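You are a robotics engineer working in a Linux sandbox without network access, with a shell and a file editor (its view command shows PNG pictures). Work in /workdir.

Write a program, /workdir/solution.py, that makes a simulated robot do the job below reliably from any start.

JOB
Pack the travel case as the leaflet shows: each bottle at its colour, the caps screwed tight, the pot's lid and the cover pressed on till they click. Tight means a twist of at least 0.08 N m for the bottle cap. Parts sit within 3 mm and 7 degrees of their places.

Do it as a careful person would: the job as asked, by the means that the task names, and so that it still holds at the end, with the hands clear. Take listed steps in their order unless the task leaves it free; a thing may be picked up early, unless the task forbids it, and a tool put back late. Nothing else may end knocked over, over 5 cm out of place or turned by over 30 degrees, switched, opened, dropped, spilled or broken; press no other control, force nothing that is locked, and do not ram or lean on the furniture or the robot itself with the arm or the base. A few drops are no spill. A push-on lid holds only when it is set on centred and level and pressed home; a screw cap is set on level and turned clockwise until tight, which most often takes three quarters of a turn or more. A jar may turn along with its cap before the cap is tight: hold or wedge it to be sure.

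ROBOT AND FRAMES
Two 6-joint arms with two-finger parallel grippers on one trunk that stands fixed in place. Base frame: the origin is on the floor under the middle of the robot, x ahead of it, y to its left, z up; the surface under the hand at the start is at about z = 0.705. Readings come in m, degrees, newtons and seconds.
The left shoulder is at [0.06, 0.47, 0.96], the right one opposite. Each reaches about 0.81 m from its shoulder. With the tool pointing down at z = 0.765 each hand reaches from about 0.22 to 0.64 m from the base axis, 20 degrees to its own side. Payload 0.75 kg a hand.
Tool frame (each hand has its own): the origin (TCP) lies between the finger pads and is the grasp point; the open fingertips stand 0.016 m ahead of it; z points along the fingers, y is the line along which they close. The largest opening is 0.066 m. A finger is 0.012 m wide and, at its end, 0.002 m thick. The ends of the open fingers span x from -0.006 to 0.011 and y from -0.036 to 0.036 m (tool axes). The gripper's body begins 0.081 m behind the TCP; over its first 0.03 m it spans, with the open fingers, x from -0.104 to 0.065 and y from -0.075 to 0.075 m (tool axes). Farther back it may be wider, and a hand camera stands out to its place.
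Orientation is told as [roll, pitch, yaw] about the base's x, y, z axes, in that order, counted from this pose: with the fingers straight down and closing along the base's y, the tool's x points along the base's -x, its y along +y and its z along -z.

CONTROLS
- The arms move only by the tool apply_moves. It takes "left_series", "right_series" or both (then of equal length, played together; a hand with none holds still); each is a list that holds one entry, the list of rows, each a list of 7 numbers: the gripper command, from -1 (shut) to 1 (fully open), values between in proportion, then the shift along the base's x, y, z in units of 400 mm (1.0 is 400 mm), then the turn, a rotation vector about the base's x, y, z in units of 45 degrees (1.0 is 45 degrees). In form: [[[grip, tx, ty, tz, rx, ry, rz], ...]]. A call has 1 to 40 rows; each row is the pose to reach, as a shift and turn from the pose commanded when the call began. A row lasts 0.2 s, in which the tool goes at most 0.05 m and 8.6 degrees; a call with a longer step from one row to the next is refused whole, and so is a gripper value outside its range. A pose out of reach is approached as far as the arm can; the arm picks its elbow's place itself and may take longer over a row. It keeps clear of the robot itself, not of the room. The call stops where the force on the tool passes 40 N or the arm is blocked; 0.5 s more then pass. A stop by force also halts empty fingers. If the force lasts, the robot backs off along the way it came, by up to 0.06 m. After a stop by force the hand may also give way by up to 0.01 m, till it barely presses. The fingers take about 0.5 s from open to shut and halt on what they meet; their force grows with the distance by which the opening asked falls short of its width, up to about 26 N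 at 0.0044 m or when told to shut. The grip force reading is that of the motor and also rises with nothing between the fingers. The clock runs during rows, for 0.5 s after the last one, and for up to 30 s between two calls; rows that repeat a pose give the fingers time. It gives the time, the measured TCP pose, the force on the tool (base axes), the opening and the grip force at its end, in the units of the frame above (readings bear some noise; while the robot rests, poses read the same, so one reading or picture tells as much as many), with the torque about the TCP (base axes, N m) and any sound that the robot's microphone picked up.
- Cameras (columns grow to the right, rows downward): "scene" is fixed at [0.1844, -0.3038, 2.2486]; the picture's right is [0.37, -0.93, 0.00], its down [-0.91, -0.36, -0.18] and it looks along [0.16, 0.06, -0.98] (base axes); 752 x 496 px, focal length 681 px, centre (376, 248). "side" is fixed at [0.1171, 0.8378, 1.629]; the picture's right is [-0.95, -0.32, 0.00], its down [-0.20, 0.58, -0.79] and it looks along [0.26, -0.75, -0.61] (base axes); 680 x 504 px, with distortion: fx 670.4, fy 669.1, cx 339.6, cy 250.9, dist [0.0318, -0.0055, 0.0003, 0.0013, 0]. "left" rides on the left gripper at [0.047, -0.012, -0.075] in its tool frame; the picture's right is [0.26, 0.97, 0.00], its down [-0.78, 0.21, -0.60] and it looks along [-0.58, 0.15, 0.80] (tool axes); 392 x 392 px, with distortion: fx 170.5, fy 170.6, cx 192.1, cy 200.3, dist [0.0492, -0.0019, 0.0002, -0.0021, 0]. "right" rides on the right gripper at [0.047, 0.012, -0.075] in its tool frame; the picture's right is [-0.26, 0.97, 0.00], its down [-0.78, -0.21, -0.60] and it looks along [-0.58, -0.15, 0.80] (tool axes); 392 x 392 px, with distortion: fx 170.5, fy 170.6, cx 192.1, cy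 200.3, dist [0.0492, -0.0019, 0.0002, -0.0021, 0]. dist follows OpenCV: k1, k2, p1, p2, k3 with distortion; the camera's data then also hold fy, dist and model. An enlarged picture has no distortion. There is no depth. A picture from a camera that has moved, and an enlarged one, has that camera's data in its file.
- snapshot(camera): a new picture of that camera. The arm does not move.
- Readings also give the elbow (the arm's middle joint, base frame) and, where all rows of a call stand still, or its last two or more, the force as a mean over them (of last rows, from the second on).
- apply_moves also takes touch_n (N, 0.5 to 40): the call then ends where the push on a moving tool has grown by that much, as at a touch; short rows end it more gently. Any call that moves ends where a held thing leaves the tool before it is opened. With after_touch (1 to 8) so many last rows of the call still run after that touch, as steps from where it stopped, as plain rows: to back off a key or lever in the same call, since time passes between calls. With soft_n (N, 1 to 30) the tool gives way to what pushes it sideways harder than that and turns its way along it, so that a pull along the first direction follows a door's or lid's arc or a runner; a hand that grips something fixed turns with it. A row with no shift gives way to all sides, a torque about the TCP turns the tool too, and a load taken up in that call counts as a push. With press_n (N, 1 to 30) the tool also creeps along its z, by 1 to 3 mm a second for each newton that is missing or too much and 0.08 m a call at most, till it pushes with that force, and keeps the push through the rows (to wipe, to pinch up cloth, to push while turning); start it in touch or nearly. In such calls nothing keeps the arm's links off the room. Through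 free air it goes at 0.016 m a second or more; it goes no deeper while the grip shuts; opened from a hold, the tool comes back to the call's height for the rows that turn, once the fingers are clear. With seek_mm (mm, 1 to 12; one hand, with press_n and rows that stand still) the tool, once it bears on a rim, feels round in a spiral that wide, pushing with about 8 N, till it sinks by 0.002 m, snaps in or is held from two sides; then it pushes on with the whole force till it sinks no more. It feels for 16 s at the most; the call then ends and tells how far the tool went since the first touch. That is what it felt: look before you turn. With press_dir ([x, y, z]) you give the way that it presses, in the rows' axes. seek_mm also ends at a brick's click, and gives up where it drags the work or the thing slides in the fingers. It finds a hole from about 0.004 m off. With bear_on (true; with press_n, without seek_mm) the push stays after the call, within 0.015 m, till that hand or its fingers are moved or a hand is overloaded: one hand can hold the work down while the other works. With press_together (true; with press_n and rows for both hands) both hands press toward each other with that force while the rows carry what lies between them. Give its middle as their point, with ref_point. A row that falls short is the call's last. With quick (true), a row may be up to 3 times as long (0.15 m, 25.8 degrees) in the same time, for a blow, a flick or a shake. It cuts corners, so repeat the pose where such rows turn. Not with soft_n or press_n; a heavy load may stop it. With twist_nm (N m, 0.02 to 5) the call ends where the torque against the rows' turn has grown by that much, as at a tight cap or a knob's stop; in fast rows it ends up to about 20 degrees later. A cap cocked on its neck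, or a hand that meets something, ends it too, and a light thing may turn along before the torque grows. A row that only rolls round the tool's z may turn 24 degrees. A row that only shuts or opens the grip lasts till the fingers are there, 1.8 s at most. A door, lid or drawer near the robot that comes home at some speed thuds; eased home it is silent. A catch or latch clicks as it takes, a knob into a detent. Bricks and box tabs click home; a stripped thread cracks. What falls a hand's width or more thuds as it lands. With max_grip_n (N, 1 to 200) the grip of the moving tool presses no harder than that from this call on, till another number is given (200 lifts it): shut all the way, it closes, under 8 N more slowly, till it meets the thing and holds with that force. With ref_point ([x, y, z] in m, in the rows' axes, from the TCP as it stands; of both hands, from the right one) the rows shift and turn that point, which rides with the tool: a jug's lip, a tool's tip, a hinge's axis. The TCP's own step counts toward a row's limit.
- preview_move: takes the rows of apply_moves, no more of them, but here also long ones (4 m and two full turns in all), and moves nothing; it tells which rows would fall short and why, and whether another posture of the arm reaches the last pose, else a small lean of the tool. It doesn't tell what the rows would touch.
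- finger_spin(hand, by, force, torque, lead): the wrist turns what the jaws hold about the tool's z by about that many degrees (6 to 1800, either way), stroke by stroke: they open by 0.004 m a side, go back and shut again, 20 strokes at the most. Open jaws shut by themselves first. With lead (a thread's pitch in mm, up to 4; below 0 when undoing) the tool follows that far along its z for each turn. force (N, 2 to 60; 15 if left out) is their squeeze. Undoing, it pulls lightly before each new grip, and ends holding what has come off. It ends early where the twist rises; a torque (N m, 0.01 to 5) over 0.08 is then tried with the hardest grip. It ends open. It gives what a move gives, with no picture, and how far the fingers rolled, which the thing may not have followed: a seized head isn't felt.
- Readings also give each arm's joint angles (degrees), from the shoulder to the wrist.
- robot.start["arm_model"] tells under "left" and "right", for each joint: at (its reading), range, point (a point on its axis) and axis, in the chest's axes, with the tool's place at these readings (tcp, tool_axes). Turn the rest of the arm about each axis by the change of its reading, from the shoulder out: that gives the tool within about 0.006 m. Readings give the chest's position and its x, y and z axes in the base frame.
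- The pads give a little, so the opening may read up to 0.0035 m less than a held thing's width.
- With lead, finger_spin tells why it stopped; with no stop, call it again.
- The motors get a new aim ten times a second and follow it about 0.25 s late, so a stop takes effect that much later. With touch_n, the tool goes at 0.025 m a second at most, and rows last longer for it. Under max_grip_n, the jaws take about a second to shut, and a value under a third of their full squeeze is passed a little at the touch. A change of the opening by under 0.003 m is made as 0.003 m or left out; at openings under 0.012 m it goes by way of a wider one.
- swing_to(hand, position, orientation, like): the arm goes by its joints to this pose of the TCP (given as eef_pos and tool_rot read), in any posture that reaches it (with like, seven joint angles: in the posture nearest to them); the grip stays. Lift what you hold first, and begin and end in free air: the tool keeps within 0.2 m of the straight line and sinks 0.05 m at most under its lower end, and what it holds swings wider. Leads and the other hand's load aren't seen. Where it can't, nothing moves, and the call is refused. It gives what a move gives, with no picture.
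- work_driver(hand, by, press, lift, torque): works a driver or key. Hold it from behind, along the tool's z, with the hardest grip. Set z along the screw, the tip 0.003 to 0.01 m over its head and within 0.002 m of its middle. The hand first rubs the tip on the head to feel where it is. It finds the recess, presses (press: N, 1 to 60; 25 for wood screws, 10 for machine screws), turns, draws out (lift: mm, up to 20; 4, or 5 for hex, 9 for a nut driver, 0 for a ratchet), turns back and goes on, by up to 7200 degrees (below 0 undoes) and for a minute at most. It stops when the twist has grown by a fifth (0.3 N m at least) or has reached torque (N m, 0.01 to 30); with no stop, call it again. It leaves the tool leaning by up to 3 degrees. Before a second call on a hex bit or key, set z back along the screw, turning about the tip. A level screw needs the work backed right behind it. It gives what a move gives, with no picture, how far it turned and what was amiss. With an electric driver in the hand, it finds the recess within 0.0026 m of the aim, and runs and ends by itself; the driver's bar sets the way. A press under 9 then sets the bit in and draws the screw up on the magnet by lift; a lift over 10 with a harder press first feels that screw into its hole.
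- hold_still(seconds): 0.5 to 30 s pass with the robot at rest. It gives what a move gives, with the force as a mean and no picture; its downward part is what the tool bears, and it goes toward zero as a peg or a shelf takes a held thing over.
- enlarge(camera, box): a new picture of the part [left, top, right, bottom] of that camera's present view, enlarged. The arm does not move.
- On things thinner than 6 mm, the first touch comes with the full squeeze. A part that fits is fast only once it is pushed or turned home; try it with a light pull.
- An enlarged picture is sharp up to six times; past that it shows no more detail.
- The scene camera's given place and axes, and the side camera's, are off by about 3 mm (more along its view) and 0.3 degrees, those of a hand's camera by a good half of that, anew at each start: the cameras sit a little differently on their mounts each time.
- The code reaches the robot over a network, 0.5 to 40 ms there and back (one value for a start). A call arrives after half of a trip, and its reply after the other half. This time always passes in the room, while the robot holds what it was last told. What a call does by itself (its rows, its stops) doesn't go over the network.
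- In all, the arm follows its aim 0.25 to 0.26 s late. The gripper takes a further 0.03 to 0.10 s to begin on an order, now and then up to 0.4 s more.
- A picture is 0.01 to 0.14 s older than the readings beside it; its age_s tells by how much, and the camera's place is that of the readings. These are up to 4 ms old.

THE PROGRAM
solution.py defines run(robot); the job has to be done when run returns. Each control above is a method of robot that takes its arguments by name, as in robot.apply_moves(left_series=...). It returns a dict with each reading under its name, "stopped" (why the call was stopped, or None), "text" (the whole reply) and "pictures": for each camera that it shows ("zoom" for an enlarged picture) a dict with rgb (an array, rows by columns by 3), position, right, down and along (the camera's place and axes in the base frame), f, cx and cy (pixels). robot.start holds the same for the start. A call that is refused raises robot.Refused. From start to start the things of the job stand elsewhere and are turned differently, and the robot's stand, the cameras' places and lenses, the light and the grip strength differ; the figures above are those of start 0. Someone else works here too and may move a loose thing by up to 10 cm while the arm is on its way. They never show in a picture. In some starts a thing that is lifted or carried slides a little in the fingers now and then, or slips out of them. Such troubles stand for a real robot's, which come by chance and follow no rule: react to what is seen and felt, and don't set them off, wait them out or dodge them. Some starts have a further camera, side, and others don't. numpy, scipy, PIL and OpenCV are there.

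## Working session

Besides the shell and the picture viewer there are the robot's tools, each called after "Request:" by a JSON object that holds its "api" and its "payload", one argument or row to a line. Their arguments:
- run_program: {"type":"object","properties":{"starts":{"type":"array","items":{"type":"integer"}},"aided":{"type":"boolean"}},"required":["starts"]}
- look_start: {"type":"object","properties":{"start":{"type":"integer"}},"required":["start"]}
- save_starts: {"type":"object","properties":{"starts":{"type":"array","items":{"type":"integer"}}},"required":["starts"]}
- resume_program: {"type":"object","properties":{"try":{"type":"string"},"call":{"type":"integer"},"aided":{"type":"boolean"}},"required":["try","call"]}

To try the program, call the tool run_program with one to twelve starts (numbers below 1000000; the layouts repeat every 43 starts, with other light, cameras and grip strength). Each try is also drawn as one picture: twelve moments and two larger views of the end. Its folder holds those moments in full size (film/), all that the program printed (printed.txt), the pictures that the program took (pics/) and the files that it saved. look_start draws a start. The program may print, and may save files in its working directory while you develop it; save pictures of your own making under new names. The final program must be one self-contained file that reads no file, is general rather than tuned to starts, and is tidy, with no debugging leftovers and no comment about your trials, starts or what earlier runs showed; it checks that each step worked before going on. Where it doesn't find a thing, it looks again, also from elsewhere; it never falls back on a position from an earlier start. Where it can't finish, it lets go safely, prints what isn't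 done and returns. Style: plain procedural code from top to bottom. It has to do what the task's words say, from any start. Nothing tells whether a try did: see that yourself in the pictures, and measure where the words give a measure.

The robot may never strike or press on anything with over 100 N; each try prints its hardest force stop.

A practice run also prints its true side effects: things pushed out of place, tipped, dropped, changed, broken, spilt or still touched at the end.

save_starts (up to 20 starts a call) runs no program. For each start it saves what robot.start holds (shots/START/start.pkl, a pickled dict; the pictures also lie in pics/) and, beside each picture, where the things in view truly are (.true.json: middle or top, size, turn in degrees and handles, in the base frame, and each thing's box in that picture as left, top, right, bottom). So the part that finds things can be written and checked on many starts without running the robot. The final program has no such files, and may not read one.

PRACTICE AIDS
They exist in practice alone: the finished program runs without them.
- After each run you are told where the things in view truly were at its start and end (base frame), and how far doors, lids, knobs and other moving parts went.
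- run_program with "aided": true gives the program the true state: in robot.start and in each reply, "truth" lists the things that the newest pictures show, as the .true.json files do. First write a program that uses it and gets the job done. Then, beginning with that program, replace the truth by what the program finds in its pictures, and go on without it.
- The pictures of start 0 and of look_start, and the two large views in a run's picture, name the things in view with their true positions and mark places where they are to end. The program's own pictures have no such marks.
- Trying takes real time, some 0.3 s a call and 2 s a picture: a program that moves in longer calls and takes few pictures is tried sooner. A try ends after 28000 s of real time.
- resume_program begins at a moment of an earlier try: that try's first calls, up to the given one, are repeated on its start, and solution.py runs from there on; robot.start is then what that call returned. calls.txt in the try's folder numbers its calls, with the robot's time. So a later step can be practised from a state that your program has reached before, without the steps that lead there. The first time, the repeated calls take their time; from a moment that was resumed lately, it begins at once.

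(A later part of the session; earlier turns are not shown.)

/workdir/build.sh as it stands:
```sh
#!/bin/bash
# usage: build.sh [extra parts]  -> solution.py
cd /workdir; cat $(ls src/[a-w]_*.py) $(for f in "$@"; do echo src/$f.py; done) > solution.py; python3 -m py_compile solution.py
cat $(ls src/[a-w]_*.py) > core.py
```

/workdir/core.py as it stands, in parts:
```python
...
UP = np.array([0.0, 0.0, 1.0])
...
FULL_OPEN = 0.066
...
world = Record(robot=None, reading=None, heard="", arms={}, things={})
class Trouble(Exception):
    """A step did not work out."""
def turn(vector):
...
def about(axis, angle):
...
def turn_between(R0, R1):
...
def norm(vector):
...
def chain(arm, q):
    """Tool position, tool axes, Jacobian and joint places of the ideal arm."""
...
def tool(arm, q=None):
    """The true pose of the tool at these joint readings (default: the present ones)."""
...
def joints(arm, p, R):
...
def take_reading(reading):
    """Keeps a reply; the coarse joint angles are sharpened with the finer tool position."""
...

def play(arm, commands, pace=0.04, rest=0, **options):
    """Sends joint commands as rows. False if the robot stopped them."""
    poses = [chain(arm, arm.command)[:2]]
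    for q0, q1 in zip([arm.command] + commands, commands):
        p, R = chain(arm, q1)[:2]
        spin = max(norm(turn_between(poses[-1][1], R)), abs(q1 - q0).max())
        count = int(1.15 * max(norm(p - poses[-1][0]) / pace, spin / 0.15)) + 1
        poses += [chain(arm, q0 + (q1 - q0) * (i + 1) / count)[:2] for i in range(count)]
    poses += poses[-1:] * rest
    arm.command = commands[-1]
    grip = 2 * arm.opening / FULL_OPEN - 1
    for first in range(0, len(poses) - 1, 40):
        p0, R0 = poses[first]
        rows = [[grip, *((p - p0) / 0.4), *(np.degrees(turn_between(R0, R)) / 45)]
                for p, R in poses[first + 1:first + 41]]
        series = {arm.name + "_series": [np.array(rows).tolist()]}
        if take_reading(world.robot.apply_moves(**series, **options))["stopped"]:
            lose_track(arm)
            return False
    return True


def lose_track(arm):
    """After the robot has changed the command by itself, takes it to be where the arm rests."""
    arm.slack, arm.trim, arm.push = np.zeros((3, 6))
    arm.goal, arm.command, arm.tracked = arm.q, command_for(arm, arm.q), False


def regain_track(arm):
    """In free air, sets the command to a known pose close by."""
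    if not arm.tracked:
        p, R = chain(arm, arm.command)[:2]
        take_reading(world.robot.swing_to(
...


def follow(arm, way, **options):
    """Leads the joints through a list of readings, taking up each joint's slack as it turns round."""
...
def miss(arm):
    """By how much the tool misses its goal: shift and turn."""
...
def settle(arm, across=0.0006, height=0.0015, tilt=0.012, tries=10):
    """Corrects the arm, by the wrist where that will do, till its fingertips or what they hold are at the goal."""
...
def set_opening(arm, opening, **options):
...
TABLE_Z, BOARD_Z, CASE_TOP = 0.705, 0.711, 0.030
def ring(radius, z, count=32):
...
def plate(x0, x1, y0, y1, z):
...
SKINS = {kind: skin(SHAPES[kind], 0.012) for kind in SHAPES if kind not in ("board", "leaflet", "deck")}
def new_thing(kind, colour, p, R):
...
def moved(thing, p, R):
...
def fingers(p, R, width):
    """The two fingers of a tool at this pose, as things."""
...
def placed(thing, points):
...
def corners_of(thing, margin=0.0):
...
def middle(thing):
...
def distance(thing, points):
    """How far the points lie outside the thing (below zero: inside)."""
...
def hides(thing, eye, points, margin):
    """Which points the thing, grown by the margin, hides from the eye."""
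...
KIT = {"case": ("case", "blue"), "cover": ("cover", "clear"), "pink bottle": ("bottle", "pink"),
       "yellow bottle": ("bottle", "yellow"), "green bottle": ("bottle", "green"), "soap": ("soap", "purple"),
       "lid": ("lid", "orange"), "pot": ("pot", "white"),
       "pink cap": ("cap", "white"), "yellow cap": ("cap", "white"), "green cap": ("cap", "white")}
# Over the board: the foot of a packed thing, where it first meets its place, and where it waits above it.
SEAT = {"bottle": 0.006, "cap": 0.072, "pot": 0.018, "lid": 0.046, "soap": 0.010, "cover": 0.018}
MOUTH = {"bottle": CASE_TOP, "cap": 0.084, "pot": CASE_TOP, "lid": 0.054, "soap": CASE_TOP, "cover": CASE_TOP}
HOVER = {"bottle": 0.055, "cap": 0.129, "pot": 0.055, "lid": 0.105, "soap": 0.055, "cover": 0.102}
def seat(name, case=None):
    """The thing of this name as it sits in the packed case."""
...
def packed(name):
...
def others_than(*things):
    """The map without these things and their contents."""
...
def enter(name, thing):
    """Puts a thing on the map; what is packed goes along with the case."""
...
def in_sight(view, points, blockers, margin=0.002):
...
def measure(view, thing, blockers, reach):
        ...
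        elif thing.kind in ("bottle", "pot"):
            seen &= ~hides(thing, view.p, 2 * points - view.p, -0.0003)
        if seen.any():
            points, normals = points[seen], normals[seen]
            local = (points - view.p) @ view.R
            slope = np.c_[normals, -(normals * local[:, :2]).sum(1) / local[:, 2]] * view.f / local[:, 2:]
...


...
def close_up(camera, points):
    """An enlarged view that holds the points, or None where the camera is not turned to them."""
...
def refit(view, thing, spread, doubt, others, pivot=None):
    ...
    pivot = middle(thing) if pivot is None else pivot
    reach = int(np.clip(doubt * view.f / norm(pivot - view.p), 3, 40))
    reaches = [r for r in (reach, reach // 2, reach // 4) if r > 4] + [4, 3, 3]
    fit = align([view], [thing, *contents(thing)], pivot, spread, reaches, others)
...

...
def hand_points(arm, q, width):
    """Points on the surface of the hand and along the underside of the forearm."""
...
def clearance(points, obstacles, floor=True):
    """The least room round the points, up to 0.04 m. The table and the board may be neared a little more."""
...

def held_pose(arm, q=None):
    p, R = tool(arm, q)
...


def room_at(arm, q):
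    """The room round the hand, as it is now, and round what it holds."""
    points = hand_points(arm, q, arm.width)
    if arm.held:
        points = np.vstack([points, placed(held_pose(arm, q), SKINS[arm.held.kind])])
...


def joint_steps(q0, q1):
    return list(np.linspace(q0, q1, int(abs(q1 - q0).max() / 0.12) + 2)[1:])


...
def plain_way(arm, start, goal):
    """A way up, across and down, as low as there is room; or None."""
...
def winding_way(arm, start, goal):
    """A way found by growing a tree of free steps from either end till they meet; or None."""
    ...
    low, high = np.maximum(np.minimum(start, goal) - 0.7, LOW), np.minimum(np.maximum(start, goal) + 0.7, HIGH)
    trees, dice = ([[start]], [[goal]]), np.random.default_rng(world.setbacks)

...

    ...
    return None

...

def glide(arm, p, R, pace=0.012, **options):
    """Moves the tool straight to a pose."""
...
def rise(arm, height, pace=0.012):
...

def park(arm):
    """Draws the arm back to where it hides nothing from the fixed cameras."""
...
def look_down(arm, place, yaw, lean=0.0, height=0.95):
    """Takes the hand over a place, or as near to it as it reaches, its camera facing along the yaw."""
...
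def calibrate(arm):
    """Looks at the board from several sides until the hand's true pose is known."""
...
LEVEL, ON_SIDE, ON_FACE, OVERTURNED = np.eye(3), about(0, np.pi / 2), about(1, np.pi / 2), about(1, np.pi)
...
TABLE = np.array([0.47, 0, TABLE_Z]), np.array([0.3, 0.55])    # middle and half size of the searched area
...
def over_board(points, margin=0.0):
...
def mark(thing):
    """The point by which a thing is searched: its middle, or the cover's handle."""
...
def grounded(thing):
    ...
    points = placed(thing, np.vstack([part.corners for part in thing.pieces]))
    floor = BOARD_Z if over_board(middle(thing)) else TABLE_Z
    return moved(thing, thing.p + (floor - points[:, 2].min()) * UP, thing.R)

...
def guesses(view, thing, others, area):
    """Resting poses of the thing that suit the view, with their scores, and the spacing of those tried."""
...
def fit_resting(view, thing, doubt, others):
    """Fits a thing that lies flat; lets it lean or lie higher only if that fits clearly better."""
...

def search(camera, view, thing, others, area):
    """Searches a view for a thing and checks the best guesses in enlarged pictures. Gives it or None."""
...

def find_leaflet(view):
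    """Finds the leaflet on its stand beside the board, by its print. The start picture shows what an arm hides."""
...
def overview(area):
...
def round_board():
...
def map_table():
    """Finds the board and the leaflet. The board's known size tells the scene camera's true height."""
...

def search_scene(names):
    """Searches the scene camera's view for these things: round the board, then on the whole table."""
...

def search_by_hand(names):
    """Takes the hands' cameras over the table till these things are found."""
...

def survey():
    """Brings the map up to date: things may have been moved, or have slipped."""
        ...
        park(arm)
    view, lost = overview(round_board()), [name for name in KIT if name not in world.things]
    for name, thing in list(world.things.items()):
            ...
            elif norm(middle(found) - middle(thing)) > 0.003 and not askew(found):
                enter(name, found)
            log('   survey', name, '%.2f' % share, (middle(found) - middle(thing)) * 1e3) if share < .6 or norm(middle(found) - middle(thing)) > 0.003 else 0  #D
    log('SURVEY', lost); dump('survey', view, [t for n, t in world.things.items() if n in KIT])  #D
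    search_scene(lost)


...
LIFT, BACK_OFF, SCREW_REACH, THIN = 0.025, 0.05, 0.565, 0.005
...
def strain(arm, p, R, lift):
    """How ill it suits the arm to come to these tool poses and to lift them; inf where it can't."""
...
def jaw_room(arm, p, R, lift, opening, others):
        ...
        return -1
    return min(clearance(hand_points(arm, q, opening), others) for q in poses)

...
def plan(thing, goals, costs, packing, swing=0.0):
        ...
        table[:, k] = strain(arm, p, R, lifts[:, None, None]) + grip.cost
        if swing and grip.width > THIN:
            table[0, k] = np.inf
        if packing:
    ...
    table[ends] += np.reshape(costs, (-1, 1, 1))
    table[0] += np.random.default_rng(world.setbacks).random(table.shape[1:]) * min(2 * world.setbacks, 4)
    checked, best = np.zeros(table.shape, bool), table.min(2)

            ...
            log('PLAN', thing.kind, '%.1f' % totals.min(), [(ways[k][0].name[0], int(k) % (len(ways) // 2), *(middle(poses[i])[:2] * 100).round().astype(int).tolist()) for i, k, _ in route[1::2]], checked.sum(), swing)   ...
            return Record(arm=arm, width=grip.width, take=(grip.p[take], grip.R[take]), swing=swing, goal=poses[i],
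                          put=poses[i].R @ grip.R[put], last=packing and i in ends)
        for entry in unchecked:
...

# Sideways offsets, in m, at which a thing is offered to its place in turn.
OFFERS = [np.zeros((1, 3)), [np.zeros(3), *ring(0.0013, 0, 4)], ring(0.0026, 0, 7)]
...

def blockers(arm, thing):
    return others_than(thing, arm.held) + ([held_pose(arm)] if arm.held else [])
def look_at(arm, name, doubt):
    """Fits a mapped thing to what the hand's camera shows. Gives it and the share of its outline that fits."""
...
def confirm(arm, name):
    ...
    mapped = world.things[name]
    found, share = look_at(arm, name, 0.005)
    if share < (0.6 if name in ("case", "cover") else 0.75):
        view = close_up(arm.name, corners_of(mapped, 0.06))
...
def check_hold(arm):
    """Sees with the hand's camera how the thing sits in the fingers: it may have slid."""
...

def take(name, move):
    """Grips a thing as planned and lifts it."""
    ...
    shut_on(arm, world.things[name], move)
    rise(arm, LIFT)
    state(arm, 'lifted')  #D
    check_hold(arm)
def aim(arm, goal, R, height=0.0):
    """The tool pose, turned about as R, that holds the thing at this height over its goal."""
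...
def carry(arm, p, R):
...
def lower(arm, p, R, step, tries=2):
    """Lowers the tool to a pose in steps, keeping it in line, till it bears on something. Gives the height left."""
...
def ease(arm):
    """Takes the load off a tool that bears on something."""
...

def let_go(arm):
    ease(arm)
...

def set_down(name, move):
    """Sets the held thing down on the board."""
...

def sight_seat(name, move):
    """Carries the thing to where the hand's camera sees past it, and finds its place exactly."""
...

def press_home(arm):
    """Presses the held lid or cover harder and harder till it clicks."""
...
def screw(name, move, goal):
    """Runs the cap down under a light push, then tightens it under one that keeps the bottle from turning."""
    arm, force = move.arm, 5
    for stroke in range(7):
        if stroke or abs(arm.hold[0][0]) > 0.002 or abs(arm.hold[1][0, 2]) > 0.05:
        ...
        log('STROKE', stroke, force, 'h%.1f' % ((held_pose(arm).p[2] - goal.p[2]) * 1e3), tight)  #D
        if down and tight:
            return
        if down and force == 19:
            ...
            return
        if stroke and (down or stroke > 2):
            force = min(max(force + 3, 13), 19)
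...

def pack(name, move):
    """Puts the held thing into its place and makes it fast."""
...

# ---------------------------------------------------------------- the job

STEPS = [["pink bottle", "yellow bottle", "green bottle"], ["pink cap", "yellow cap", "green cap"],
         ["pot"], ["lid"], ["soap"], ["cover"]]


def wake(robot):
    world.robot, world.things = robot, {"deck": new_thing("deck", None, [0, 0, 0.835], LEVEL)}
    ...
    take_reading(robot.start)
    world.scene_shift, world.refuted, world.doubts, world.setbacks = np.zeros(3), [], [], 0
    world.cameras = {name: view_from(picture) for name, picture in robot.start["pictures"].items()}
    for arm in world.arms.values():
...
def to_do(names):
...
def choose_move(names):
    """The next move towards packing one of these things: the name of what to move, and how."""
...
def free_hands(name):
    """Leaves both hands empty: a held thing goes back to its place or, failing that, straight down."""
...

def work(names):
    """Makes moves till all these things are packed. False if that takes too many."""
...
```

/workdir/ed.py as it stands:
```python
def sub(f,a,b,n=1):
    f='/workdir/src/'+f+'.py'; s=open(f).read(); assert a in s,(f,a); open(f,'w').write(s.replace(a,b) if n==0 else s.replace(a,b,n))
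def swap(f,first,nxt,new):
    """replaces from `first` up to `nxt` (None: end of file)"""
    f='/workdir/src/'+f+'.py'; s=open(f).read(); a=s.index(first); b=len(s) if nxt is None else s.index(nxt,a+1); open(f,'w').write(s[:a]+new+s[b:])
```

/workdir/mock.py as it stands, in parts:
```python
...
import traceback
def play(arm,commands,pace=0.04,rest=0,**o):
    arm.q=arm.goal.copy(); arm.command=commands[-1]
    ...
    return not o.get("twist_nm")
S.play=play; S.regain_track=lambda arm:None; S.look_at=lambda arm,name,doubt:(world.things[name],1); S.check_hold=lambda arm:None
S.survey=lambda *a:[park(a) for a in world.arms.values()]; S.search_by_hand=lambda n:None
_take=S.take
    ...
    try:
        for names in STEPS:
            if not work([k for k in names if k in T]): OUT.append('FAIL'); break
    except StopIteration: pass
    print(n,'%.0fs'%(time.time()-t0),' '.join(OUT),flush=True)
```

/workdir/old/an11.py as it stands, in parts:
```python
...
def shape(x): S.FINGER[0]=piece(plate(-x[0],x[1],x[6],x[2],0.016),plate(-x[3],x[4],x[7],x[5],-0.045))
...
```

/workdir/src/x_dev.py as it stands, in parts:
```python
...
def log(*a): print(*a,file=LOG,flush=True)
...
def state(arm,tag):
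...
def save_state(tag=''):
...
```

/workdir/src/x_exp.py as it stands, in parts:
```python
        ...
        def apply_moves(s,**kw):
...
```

View /workdir/tmp/a.png

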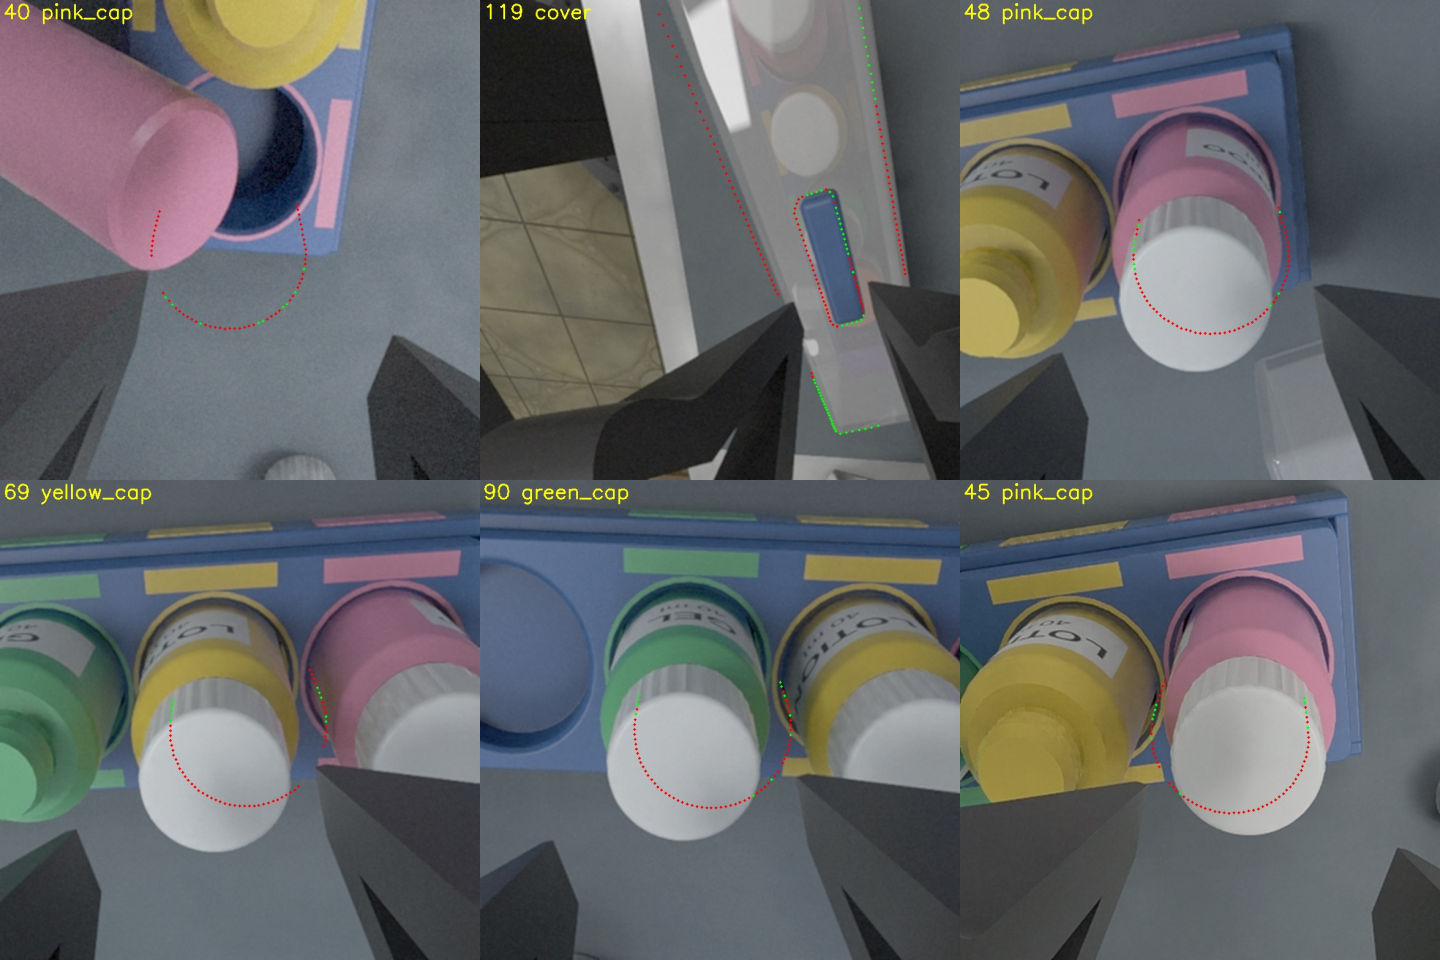

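```bash
cd /workdir && cat > tmp/e1.py <<'F'
import sys; sys.path.insert(0,'/workdir')
from ed import *
# --- play with a tracking check
swap('a_arm','def play(','def lose_track','''def play(arm, commands, pace=0.04, rest=0, **options):
    """Sends joint commands as rows. False if the robot stopped them or the arm fell short of them."""
    steps = [arm.command]
    for q in commands:
        (p0, R0), (p1, R1) = chain(arm, steps[-1])[:2], chain(arm, q)[:2]
        spin = max(norm(turn_between(R0, R1)), abs(q - steps[-1]).max())
        steps += list(np.linspace(steps[-1], q, int(1.15 * max(norm(p1 - p0) / pace, spin / 0.15)) + 2)[1:])
    steps += steps[-1:] * rest
    grip = 2 * arm.opening / FULL_OPEN - 1
    for first in range(0, len(steps) - 1, 40):
        batch = steps[first:first + 41]
        (p0, R0), *poses = [chain(arm, q)[:2] for q in batch]
        rows = [[grip, *((p - p0) / 0.4), *(np.degrees(turn_between(R0, R)) / 45)] for p, R in poses]
        take_reading(world.robot.apply_moves(**{arm.name + "_series": [np.array(rows).tolist()]}, **options))
        arm.command = batch[-1]
        if world.reading["stopped"] or abs(arm.command - arm.push - arm.q).max() > 0.17:
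            log('HALT', len(rows), np.degrees(arm.command), np.degrees(arm.q), [l[:300] for l in world.reading['text'].split('\\n') if not l.startswith(('left', 'right', 'chest', 'time')) or 'short' in l]) if 'torque grew' not in str(world.reading['stopped']) else 0  #D
            lose_track(arm)
            return False
    return True


''')
# --- deck margin
sub('e_route','''def held_pose(''','''def hand_room(arm, q, width, obstacles):
    """The room round the hand. The robot shuns its own deck by a margin, and goes by the plain readings for that."""
    points = hand_points(arm, q, width)
    room = clearance(points, obstacles)
    if points[:-10, 0].min() < 0.25:
        as_read = hand_points(arm, q - arm.error[:6], width) - arm.error[6:]
        room = min(room, distance(world.things["deck"], as_read).min() - 0.011)
    return room


def held_pose(''')
swap('e_route','    points = hand_points(arm, q, arm.width)\n    if arm.held','def joint_steps','''    others = others_than(arm.held)
    room = hand_room(arm, q, arm.width, others)
    return min(room, clearance(placed(held_pose(arm, q), SKINS[arm.held.kind]), others)) if arm.held else room


''')
sub('h_plan','clearance(hand_points(arm, q, opening), others) for','hand_room(arm, q, opening, others) for')
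swap('e_route','    regain_track(arm)\n    way = plain_way','def glide','''    for _ in range(3):
        regain_track(arm)
        way = plain_way(arm, arm.goal, goal) or winding_way(arm, arm.goal, goal)
        if not way:
            raise Trouble(f"no free way for the {arm.name} arm")
        way = [q for last, q in zip([arm.goal] + way, way) if abs(q - last).max() > 1e-6] or [goal]
        if abs(goal - arm.goal)[:3].max() > 0.2:
            arm.trim = np.zeros(6)
        if follow(arm, way):
            return
        if world.reading["stopped"]:
            break
    raise Trouble(f"the {arm.name} arm was stopped on its way")


''')
sub('e_route','np.random.default_rng(world.setbacks)','np.random.default_rng(len(world.failed))')
sub('e_route','''def park(arm):''','''def draw_back(arm, way=0.05, steps=1):
    """Moves the tool back along its fingers, with a pause after each step."""
    p, R = tool(arm, arm.goal)
    for step in range(steps):
        glide(arm, p - way * (step + 1) / steps * R[:, 2], R)


def park(arm):''')
# --- tabu
sub('h_plan','''    table[0] += np.random.default_rng(world.setbacks).random(table.shape[1:]) * min(2 * world.setbacks, 4)
''','')
sub('h_plan','''        if swing and grip.width > THIN:
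''','''        for failed in world.failed:
            if failed.hand == arm.name:
                table[:, k] += 1.5 * ((norm(p - failed.p) < 0.03) & ((R * failed.R).sum((2, 3)) > 2.7))
        if swing and grip.width > THIN:
''')
sub('h_plan','''            return Record(arm=arm, width=grip.width, take=(grip.p[take], grip.R[take]), swing=swing, goal=poses[i],
                          put=poses[i].R @ grip.R[put], last=packing and i in ends)''',
'''            start, end = (Record(hand=arm.name, p=placed(pose, grip.p[copy]), R=pose.R @ grip.R[copy])
                          for pose, copy in ((thing, take), (poses[i], put)))
            return Record(arm=arm, width=grip.width, take=(grip.p[take], grip.R[take]), swing=swing, goal=poses[i],
                          start=start, end=end, put=end.R, last=packing and i in ends)''')
# --- vision
sub('c_vision','''            seen &= ~hides(thing, view.p, 2 * points - view.p, -0.0003)
''','''            seen &= ~hides(thing, view.p, 2 * points - view.p, -0.0003)
        elif thing.kind == "cover" and colour == "blue":
            seen &= ~hides(thing, view.p, points, -0.003)
''')
sub('c_vision','''    reach = int(np.clip(doubt * view.f / norm(pivot - view.p), 3, 40))
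''','''    reach = int(np.clip(doubt * view.f / norm(np.vstack([corners_of(thing), pivot]) - view.p).min(), 3, 40))
''')
sub('g_find','''    floor = BOARD_Z if over_board(middle(thing)) else TABLE_Z
''','''    floor = BOARD_Z if over_board(middle(thing), -0.04 if thing.kind == "cover" else 0) else TABLE_Z
''')
swap('g_find','def search(camera','def find_leaflet','''def refutations(thing):
    """How often a thing of this kind has turned out not to be at this place."""
    return sum(wrong.kind == thing.kind and norm(middle(wrong) - middle(thing)) < 0.015 for wrong in world.refuted)


def search(camera, view, thing, others, area, hints=()):
    """Searches a view for a thing and checks the best guesses and the hints in enlarged pictures. Gives it or None."""
    found, gap = guesses(view, thing, others, area)
    found = [pair for pair in found[:40] if refutations(pair[1]) < 3][:8] + [(1, hint) for hint in hints]
    least = 0.63 if thing.kind == "cover" and world.idle < 4 else 0.5
    best, best_score, best_merit = None, 0, 0
    for score, guess in found:
        close = score > max(0.12, 0.7 * best_score) and close_up(camera, corners_of(guess, 3 * gap))
        if close:
            guess, share = fit_resting(close, guess, 1.5 * gap, others)
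            guess.share = share - 0.08 * (guess.R[2, 2] < 0.7 and thing.kind != "cover")
            merit = guess.share - 0.12 * refutations(guess)
            log('   guess', thing.kind, '%.2f %.2f' % (score, guess.share), middle(guess) * 1e3, guess.R[2, 2].round(2))  #D
            if guess.share > least and merit > best_merit:
                best, best_score, best_merit = guess, score, merit
    return best


''')
swap('g_find','def search_scene','def search_by_hand','''def missing():
    return [name for name in KIT if name not in world.things and name not in world.fastened]


def search_scene(names):
    """Searches the scene camera's view for these things: round the board, then on the whole table.

    A thing that has been in a hand may also have dropped into its place.
    """
    for area in (round_board(), TABLE):
        view = overview(area) if names else None
        for name in list(names):
            thing = new_thing(*KIT[name], area[0], LEVEL)
            seats = [seat(name)] if name in world.handled and name in sum(STEPS, []) and "case" in world.things else []
            hints = [moved(place, place.p + THREAD * (place.kind == "cap") * UP, place.R) for place in seats]
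            thing = search("scene", view, thing, others_than(thing, world.things.get(name)), area, hints)
            if thing:
                enter(name, thing)
                names = [other for other in names if other != name]


''')
swap('g_find','def search_by_hand','def survey','''def search_by_hand():
    """Takes the hands' cameras over the table till the missing things are found."""
    for x, y in ((-0.12, -0.15), (0.08, -0.15), (-0.12, 0.08), (0.08, 0.1), (-0.12, 0.3), (0.08, 0.33), (0, -0.33)):
        place = world.things["board"].p + [x, y, 0]
        arm, area = world.arms["left" if place[1] > 0 else "right"], (place, 0.14)
        park(world.arms["right" if place[1] > 0 else "left"])
        if missing() and look_down(arm, place, 0, 0, 1.0):
            view = close_up(arm.name, place + plate(-0.17, 0.17, -0.17, 0.17, 0.02))
            for name in missing():
                thing = new_thing(*KIT[name], place, LEVEL)
                thing = search(arm.name, view, thing, others_than(thing), area)
                if thing and thing.share > 0.65:
                    enter(name, thing)
    park(arm)


''')
sub('g_find','overview(round_board()), [name for name in KIT if name not in world.things]','overview(round_board()), missing()')
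sub('g_find','    search_scene(lost)','    search_scene(lost)\n    search_by_hand()')
# --- map
sub('b_shapes','''# Over the board: the foot''','''STEPS = [["pink bottle", "yellow bottle", "green bottle"], ["pink cap", "yellow cap", "green cap"],
         ["pot"], ["lid"], ["soap"], ["cover"]]
HOSTS = {"pink cap": "pink bottle", "yellow cap": "yellow bottle", "green cap": "green bottle", "lid": "pot"}
THREAD = 0.006    # how far a cap goes down as it is screwed on
# Over the board: the foot''')
# --- handling
swap('i_handle','# Sideways offsets','def blockers','''TIGHT = 0.10    # N m: the twist to be felt at a tight cap


''')
swap('i_handle','    found, share = look_at(arm, name, 0.005)\n    if share < (0.6','    enter(name, found)','''    found, share = look_at(arm, name, 0.007 if name == "cover" else 0.005)
    if share < (0.6 if name in ("case", "cover") else 0.75):
        view = close_up(arm.name, corners_of(mapped, 0.06))
        other = view and search(arm.name, view, mapped, blockers(arm, mapped), (mark(mapped), 0.035))
        if other and other.share > share + 0.05:
            found, share = other, other.share
        log('searched', name, other and (other.share, (middle(other) - middle(mapped)) * 1e3))  #D
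    if share < 0.45:
        if share > 0.25 and refutations(mapped):
            return    # it shows poorly from here, but has been found anew at this very place
        world.refuted.append(world.things.pop(name))
        raise Trouble(f"the {name} is not where it was")
''')
sub('i_handle','''    rise(arm, LIFT)
    state(arm, 'lifted')''','''    world.handled.add(name)
    world.refuted = [wrong for wrong in world.refuted if wrong.kind != arm.held.kind]
    rise(arm, max(LIFT, way_out(arm)))
    state(arm, 'lifted')''')
sub('i_handle','''def take(name, move):''','''def way_out(arm):
    """How far the held thing has to rise to come clear of the case."""
    thing, case = held_pose(arm), world.things.get("case")
    if thing.kind == "case" or not case or distance(case, thing.p * [1, 1, 0] + BOARD_Z * UP) > 0.005:
        return 0
    return max(0, BOARD_Z + HOVER[thing.kind] - thing.p[2])


def take(name, move):''')
swap('i_handle','def let_go','def set_down','''def let_go(arm, watched=None):
    """Opens the fingers and draws them off gently. If a watched thing clings to them, they return and open wider."""
    ease(arm)
    arm.held, width = None, arm.width
    for extra in (0.009, 0.012, 0.015):
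        set_opening(arm, width + extra)
        state(arm, 'open')  #D
        draw_back(arm, 0.02, 4)
        if not watched or look_at(arm, watched, 0.005)[1] > 0.5:
            break
        draw_back(arm, -0.02)
    draw_back(arm, BACK_OFF - 0.02)


''')
swap('i_handle','def sight_seat','def press_home','''def sight_cost(arm, p, R):
    """How ill this tool pose suits a look along the whole case, past the fingers and the held thing."""
    q = joints(arm, p, R)
    if q is None:
        return np.inf
    view = moved(world.cameras[arm.name], p + R @ arm.mount[0], R @ arm.mount[1])
    middle_line = placed(world.things["case"], np.linspace([-0.1, 0, CASE_TOP], [0.1, 0, CASE_TOP], 20))
    seen = in_sight(view, middle_line, [held_pose(arm, q), *fingers(p, R, arm.width)], 0.005)
    return strain(arm, p[None], R[None], 0)[0] + 9 * (room_at(arm, q) < 0.02) - 8 * seen.mean()


def sight_seat(name, move):
    """Carries the thing to where the hand's camera sees past it, and finds its place exactly."""
    arm, kind = move.arm, KIT[name][0]
    p, R = aim(arm, seat(name), move.put, HOVER[kind] - SEAT[kind])
    stands = [p]
    if kind == "cover":
        stands = [p + aside * arm.side * R[:, 1] + back * np.cross(UP, R[:, 1])
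                  for aside in (0.095, -0.145) for back in (0, -0.04, 0.04, -0.08, 0.08)]
        stands = sorted(stands, key=lambda stand: sight_cost(arm, stand, R) + 12 * norm(stand - p))[:3]
        log('stands', [(((s - p) @ R * 100).round().tolist(), round(sight_cost(arm, s, R), 1)) for s in stands])  #D
    for p in stands:
        carry(arm, p, R)
        case, share = look_at(arm, "case", 0.005)
        if share > 0.45:
            break
    else:
        raise Trouble("the case is not where it was")
    enter("case", case)
    goal = seat(name)
    if name in HOSTS:
        host, share = look_at(arm, HOSTS[name], 0.002)
        if share > 0.5:
            goal.p[:2] = host.p[:2]
    return goal


def offers(goal, miss):
    """The poses in which a thing is offered to its place if it may be missing that by so much."""
    poses = [goal] if miss < 0.002 else []
    if miss and goal.kind == "cover":
        poses += [moved(goal, goal.p, about(2, side * miss / 0.1) @ goal.R) for side in (1, -1)]
    return poses + [moved(goal, placed(goal, shift), goal.R) for shift in ring(miss, 0, round(miss / 0.00035))]


def insert(name, move):
    """Lowers the held thing into its place, offering it anew a little aside as long as it bears on the rim."""
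    arm, kind = move.arm, KIT[name][0]
    mouth, hover = MOUTH[kind] - SEAT[kind], HOVER[kind] - SEAT[kind]
    landing = THREAD if kind == "cap" else 0
    for aside in (0, 0.0013, 0.0026):
        goal = sight_seat(name, move)
        glide(arm, *aim(arm, goal, move.put, hover))
        for offer in offers(goal, aside):
            glide(arm, *aim(arm, offer, move.put, mouth + 0.005))
            settle(arm, 0.0005, tilt=0.006 if kind == "cover" else 0.012)
            state(arm, 'offer')  #D
            lower(arm, *aim(arm, offer, move.put, max(mouth - 0.008, landing)), 0.003)
            if miss(arm)[2] > -0.0045:
                lower(arm, *aim(arm, offer, move.put, landing - 0.006), 0.006, 1)
            check_hold(arm)
            height = held_pose(arm).p[2] - goal.p[2]
            log('HEIGHT', name, (offer.p - goal.p) @ goal.R * 1e3, np.degrees(turn_between(goal.R, offer.R))[2].round(1), '%.1f' % (height * 1e3), (held_pose(arm).p - goal.p)[:2] @ goal.R[:2, :2] * 1e3)  #D
            if height < (mouth + landing) / 2:
                return goal
        glide(arm, *aim(arm, goal, move.put, hover))
    raise Trouble(f"the {name} does not go into its place")


''')
sub('i_handle','''def offers(goal, miss):
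    """The poses in which a thing is offered to its place if it may be missing that by so much."""
    poses = [goal] if miss < 0.002 else []
    if miss and goal.kind == "cover":
        poses += [moved(goal, goal.p, about(2, side * miss / 0.1) @ goal.R) for side in (1, -1)]
    return poses + [moved(goal, placed(goal, shift), goal.R) for shift in ring(miss, 0, round(miss / 0.00035))]''',
'''def offers(goal, aside):
    """The poses in which a thing is offered to its place if it may be missing that by so much."""
    poses = [goal] if aside < 0.002 else []
    if aside and goal.kind == "cover":
        poses += [moved(goal, goal.p, about(2, side * aside / 0.1) @ goal.R) for side in (1, -1)]
    shifts = ring(aside, 0, round(aside / 0.00035)) if aside else []
    return poses + [moved(goal, placed(goal, shift), goal.R) for shift in shifts]''')
sub('i_handle','''        if down and tight:
''','''        if down and tight and force >= 16:
''')
sub('i_handle','''        if stroke and (down or stroke > 2):''','''        if stroke and (down or stroke > 2) or down and tight:''')
sub('i_handle','for stroke in range(7):','for stroke in range(8):')
swap('i_handle','def pack(name',None,'''def check_packed(arm, name):
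    """Looks whether the thing has stayed in its place. If not, it comes off the map with what it is fastened to."""
    for way in (0, 0.03):
        if way:
            draw_back(arm, way)
        case, share = look_at(arm, "case", 0.005)
        if share > 0.45:
            enter("case", case)
        if look_at(arm, name, 0.004)[1] > 0.45:
            return
    if name == "cover":
        world.doubts.append("the cover clicked, but was not seen well afterwards")
        return
    world.things.pop(name)
    world.things.pop(HOSTS.get(name), None)
    raise Trouble(f"the {name} has not stayed in its place")


def pack(name, move):
    """Puts the held thing into its place and makes it fast."""
    arm, kind = move.arm, KIT[name][0]
    world.heard = ""
    goal = insert(name, move)
    save_state('inserted ' + name)  #D
    if kind == "cap":
        screw(name, move, goal)
    elif kind in ("lid", "cover"):
        press_home(arm)
    world.fastened |= {name} & set(HOSTS)
    enter(name, moved(packed(name), np.r_[held_pose(arm).p[:2], goal.p[2]], goal.R))
    let_go(arm, name if kind == "cap" else None)
    for other in [name] + [other for other in world.fastened if HOSTS[other] == name]:
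        enter(other, packed(other))
    check_packed(arm, name)


def put_back(name, arm):
    """After a setback: sets a thing that is still held down where it came from, and frees the hand."""
    if arm.held and arm.width > arm.gripped / 2:
        thing, arm.gripped = arm.held, arm.width
        ease(arm)
        rise(arm, way_out(arm))
        set_down(name, Record(arm=arm, goal=thing, put=thing.R @ arm.hold[1].T))
    elif arm.held:
        world.refuted.append(world.things.pop(name))
        let_go(arm)
    elif tool(arm)[0][2] < BOARD_Z + 0.11:
        ease(arm)
        draw_back(arm)
''')
# --- main
swap('w_main','STEPS = [','def wake','')
sub('w_main','# ---------------------------------------------------------------- the job\n\n','# ---------------------------------------------------------------- the job\n\n')
sub('w_main','''    world.scene_shift, world.refuted, world.doubts, world.setbacks = np.zeros(3), [], [], 0
''','''    world.scene_shift = np.zeros(3)    # correction of the scene camera's place
    world.refuted, world.failed = [], []    # poses of things that were not there, and of tools that did not succeed
    world.handled, world.fastened = set(), set()    # names of things once gripped, and of caps and lids made fast
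    world.doubts, world.idle = [], 0    # what could not be made sure of, and the moves since the last headway
''')
swap('w_main','def work(names)',None,'''def work():
    """Makes moves in the leaflet's order till all is packed, or till too many in a row bring no headway."""
    setbacks, fewest = dict.fromkeys([*KIT, None], 0), len(KIT)
    while to_do(sum(STEPS, [])) and world.idle < 14:
        name = None
        try:
            survey()
            save_state('round')  #D
            name, move = choose_move(sorted(next(filter(None, map(to_do, STEPS))), key=setbacks.get))
            log('MOVE', name, move.arm.name, move.last, move.width, 't%.0f' % world.reading['time_s'])  #D
            world.failed.append(move.start)
            take(name, move)
            world.failed[-1] = move.end
            (pack if move.last else set_down)(name, move)
            world.failed.pop()
        except (Trouble, world.robot.Refused) as trouble:
            print("Setback:", trouble)
            log('TROUBLE', trouble)  #D
            setbacks[name] += 1
            free_hands(name)
        world.idle += 1
        if len(to_do(KIT)) < fewest:
            world.idle, world.failed, fewest = 0, [], len(to_do(KIT))


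def run(robot):
    wake(robot)
    try:
        for arm in world.arms.values():
            park(arm)
        map_table()
        search_scene(list(KIT))
        for arm in world.arms.values():
            calibrate(arm)
            log(arm.name, np.degrees(arm.error[:6]), arm.error[6:] * 1000, arm.mount[0] * 1e3)  #D
            park(arm)
        work()
        for arm in world.arms.values():
            park(arm)
    except (Trouble, robot.Refused) as trouble:
        print("Stopped:", trouble)
    left = to_do(sum(STEPS, []))
    print("Not done: " + ", ".join(left) if left else "The case is packed.")
    for doubt in world.doubts:
        print("Unsure:", doubt)
''')
sub('x_dev','''        for names in STEPS:
            if to_do(names) and not work(names): break
''','''        work()
''')
F
python3 tmp/e1.py && python3 - <<'F'
s=open('/workdir/mock.py').read()
s=s.replace("S.search_by_hand=lambda n:None","S.search_by_hand=lambda:None").replace('''        for names in STEPS:
            if not work([k for k in names if k in T]): OUT.append('FAIL'); break
''','''        S.STEPS=[[k for k in names if k in T] for names in STEPS]; work()
        if to_do(sum(S.STEPS,[])): OUT.append('FAIL')
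''').replace("S.play=play;","S.log=lambda *a:(a[0]=='stands' and OUT.append(str(a[1][0])),S.DEBUG and print(*a)); S.play=play;")
open('/workdir/mock.py','w').write(s)
F
./build.sh x_dev; grep -n "setbacks\|back_off\|OFFERS" src/*.py; (OMP_NUM_THREADS=1 python3 mock.py $(seq 0 14) > tmp/m1.txt 2>&1 &  OMP_NUM_THREADS=1 python3 mock.py $(seq 15 29) > tmp/m2.txt 2>&1; wait); cat tmp/m1.txt tmp/m2.txt | cut -c1-260
```

```text
src/w_main.py:66:    setbacks, fewest = dict.fromkeys([*KIT, None], 0), len(KIT)
src/w_main.py:72:            name, move = choose_move(sorted(next(filter(None, map(to_do, STEPS))), key=setbacks.get))
src/w_main.py:82:            setbacks[name] += 1
0 20s ca:r pib:l yeb:l grb:r pic:r yec:r grc:l grc:r po:r li:r so:r ca:r co:r2 co:r50 co:r14 ([-0.0, 14.0, 0.0], np.float64(-6.3))
1 16s ca:r pib:l yeb:l grb:l pic:l yec:l yec:r grc:l grc:r po:r li:r so:r co:r50 co:r14 ([-4.0, 15.0, 0.0], np.float64(-7.6))
2 11s pib:l pib:r yeb:r grb:r pic:r yec:r grc:l grc:r po:r li:r so:r co:r14 ([-4.0, 15.0, 0.0], np.float64(-7.2))
3 14s ca:r pib:l yeb:l grb:l pic:r yec:l yec:r grc:l grc:r po:r li:r so:r co:r50 co:l14 ([-6.0, 9.0, -5.0], np.float64(-5.1))
4 14s ca:r pib:l yeb:r grb:r pic:r yec:r grc:l grc:r po:r li:r so:r co:r50 RRT1s co:r14 ([0.0, -10.0, 0.0], np.float64(-5.6))
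5 7s pib:l yeb:l grb:l pic:l yec:l grc:l po:l li:r so:r co:r14 ([7.0, -10.0, -4.0], np.float64(-6.1))
6 12s pib:r yeb:r grb:r pic:r yec:l yec:r grc:r po:r li:r so:r co:r50 co:r14 ([-4.0, 15.0, 0.0], np.float64(-7.6))
7 16s ca:r pib:l pib:l yeb:l grb:l pic:l yec:l yec:r grc:l grc:r po:r li:r so:l so:r co:r50 co:r14 ([-4.0, -9.0, -1.0], np.float64(-5.5))
8 11s pib:l yeb:r grb:r pic:r yec:r grc:r po:r li:r so:r co:r2 co:r50 RRT1s co:r14 ([-0.0, -10.0, 0.0], np.float64(-5.2))
9 13s pib:l pib:r yeb:r grb:r pic:r yec:r grc:l grc:r po:r li:r so:r co:r2 co:r50 co:r14 ([-4.0, 14.0, 0.0], np.float64(-7.6))
10 21s ca:r pib:l pib:l yeb:l grb:l grb:r pic:l yec:l yec:r yec:r grc:r RRT1s grc:r po:r li:r so:r co:r2 co:l50 co:l14 ([7.0, 9.0, -4.0], np.float64(-6.1))
11 15s pib:l yeb:l grb:l pic:l yec:l grc:l grc:r po:r li:r so:l so:r co:r2 co:r50 co:r14 ([-4.0, 15.0, 0.0], np.float64(-7.6))
12 15s ca:r pib:l yeb:l grb:l pic:r yec:l yec:r grc:l grc:r po:r li:r so:r RRT1s co:r2 co:l50 co:r14 ([-7.0, -9.0, -4.0], np.float64(-6.5))
13 13s ca:r pib:l yeb:l yeb:r grb:l grb:r pic:l pic:r yec:l yec:r grc:l grc:r po:r li:r so:r co:r50 co:r14 ([-4.0, -10.0, -1.0], np.float64(-5.5))
14 12s ca:r pib:l yeb:l grb:l pic:l yec:r grc:l grc:r po:r li:r so:r co:r2 co:r50 co:r14 ([-4.0, 15.0, 0.0], np.float64(-7.6))
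15 12s ca:r pib:l yeb:l grb:l pic:l yec:l grc:l po:r li:r so:r co:r2 co:r50 co:r14 ([-4.0, -10.0, -1.0], np.float64(-5.4))
16 14s ca:r pib:l yeb:l grb:l pic:l yec:l grc:l grc:r po:r li:r so:r co:r2 co:r50 co:r14 ([-4.0, 14.0, 0.0], np.float64(-7.6))
17 18s ca:r pib:l yeb:l grb:l pic:l yec:l grc:l grc:r grc:r po:r li:r so:r co:r50 co:r14 ([-4.0, 15.0, 0.0], np.float64(-7.2))
18 14s ca:r pib:l yeb:l grb:l pic:l yec:l yec:r grc:l grc:r po:r li:r so:r co:r50 co:r14 ([-4.0, 15.0, 0.0], np.float64(-7.6))
19 16s ca:r pib:l yeb:l grb:l pic:l pic:r yec:l yec:r grc:l grc:r po:r li:r so:r co:r2 co:l50 co:r14 ([-7.0, -9.0, -4.0], np.float64(-6.5))
20 12s pib:l pib:r yeb:l grb:l grb:r pic:r yec:l yec:r grc:l grc:r po:r li:r so:r co:r50 co:r14 ([-6.0, -10.0, -5.0], np.float64(-5.1))
21 13s ca:r pib:l yeb:l grb:l pic:r yec:l yec:r grc:l grc:r po:r li:r so:r co:r14 RRT1s ([4.0, -10.0, 0.0], np.float64(-5.6))
22 11s ca:l pib:l yeb:l grb:l pic:l yec:l grc:l po:r po:l li:r so:l co:r50 co:l14 ([-7.0, 10.0, -4.0], np.float64(-6.5))
23 16s ca:r pib:l pib:r yeb:l grb:l pic:l pic:r yec:l yec:r grc:l grc:r po:r li:r so:l co:r14 ([0.0, 14.0, -0.0], np.float64(0.3))
24 14s ca:r pib:l yeb:l grb:l pic:l yec:l yec:r grc:l grc:r po:r li:r so:r co:r50 co:r14 ([-0.0, -9.0, 0.0], np.float64(-5.6))
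25 9s ca:r pib:l pib:l yeb:l grb:l pic:l yec:l grc:l po:r li:r so:r co:r14 ([7.0, -9.0, -4.0], np.float64(-6.1))
26 8s pib:l pib:r yeb:r grb:r pic:r yec:r grc:r po:r li:r so:r co:r50 co:r14 ([-4.0, 15.0, 0.0], np.float64(-7.6))
27 15s ca:r pib:l yeb:l grb:l pic:r pic:l yec:l grc:l grc:r po:r li:r so:r co:r50 co:r14 ([-0.0, -9.0, 0.0], np.float64(-5.6))
28 16s pib:l yeb:l grb:l pic:l yec:l grc:l grc:l po:r li:r so:r ca:l co:l2 co:l50 co:l14 ([0.0, 9.0, 0.0], np.float64(-5.6))
29 12s ca:r pib:l yeb:l grb:l pic:r yec:r grc:l grc:r po:r li:r so:r co:r2 co:l50 co:r14 ([-7.0, -10.0, -4.0], np.float64(-6.5))
```

```bash
cd /workdir && cat > tmp/e2.py <<'F'
import sys; sys.path.insert(0,'/workdir')
from ed import *
swap('i_handle','def sight_seat','    goal = seat(name)\n    if name in HOSTS','''def stands_beside(arm, p, R):
    """The best place on either side of the case to look at it from, with the cover in the hand."""
    stands = []
    for aside in (0.095, -0.145):
        places = [p + aside * arm.side * R[:, 1] + back * np.cross(UP, R[:, 1]) for back in np.linspace(-0.08, 0.08, 5)]
        stands.append(min((sight_cost(arm, place, R) + 12 * norm(place - p), *place) for place in places))
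    log('stands', [(((np.array(s[1:]) - p) @ R * 100).round().tolist(), round(float(s[0]), 1)) for s in stands])  #D
    return [np.array(place) for cost, *place in stands if cost < 3 or cost == min(stands)[0]]


def sight_seat(name, move):
    """Carries the thing to where the hand's camera sees past it, and finds its place exactly."""
    arm, kind, sightings = move.arm, KIT[name][0], []
    p, R = aim(arm, seat(name), move.put, HOVER[kind] - SEAT[kind])
    for stand in stands_beside(arm, p, R) if kind == "cover" else [p]:
        carry(arm, stand, R)
        case, share = look_at(arm, "case", 0.005)
        sightings += [case] * int(share > 0.45)
    if not sightings:
        raise Trouble("the case is not where it was")
    first, last = sightings[0], sightings[-1]
    enter("case", moved(first, (first.p + last.p) / 2, turn(turn_between(first.R, last.R) / 2) @ first.R))
''')
F
python3 tmp/e2.py; sed -i "s/OUT.append(str(a\[1\]\[0\]))/OUT.append(str([s[1] for s in a[1]]))/" mock.py; ./build.sh x_dev; (OMP_NUM_THREADS=1 python3 mock.py $(seq 0 14) > tmp/m1.txt 2>&1 &  OMP_NUM_THREADS=1 python3 mock.py $(seq 15 29) > tmp/m2.txt 2>&1; wait); cat tmp/m1.txt tmp/m2.txt | sed 's/ .* so:[lr]//' | cut -c1-160 | tr '\n' ';'; echo; ls runs | grep "^02[2-6]" | tr '\n' ' '
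```

```text
0 ca:r co:r2 co:r50 co:r14 [-4.5, -4.5];1 co:r50 co:r14 [-2.5, -5.8];2 co:r14 [-4.4, -5.4];3 co:r50 co:l14 [-3.6, inf];4 co:r50 RRT1s co:r14 [-4.5, inf];5 co:r14 [-4.6, 2.0];6 co:r50 co:r14 [-4.2, -5.8];7 co:r50 co:r14 [-4.3, inf];8 co:r2 co:r50 RRT1s co:r14 [-4.1, inf];9 co:r2 co:r50 co:r14 [-2.8, -5.8];10 co:r2 co:l50 co:l14 [-4.6, 2.4];11 co:r2 co:r50 co:r14 [inf, -5.8];12 RRT1s co:r2 co:l50 co:r14 [-5.0, inf];13 co:r50 co:r14 [-4.3, inf];14 co:r2 co:r50 co:r14 [-2.5, -5.8];15 co:r2 co:r50 co:r14 [-4.2, inf];16 co:r2 co:r50 co:r14 [-2.0, -5.8];17 co:r50 co:r14 [inf, -5.4];18 co:r50 co:r14 [-2.5, -5.8];19 co:r2 co:l50 co:r14 [-5.0, -2.3];20 co:r50 co:r14 [-3.6, -1.3];21 co:r14 RRT1s [-4.4, inf];22 co:r50 co:l14 [-5.0, -4.1];23 co:r14 [inf, 2.0];24 co:r50 co:r14 [-4.5, inf];25 co:r14 [-4.6, 2.1];26 co:r50 co:r14 [-4.1, -5.8];27 co:r50 co:r14 [-4.5, inf];28 ca:l co:l2 co:l50 co:l14 [-4.5, 3.2];29 co:r2 co:l50 co:r14 [-5.0, -3.9];
022_start1 022_start14 022_start18 022_start5 023_start1 023_start27 023_start5 024_start0 024_start19 024_start20 024_start27 024_start5 024_start6 025_start5 026_start44 026_start46 026_start49 026_start50 026_start51 026_start53 026_start55 026_start56 026_start57 026_start63 026_start65 026_start71 
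```

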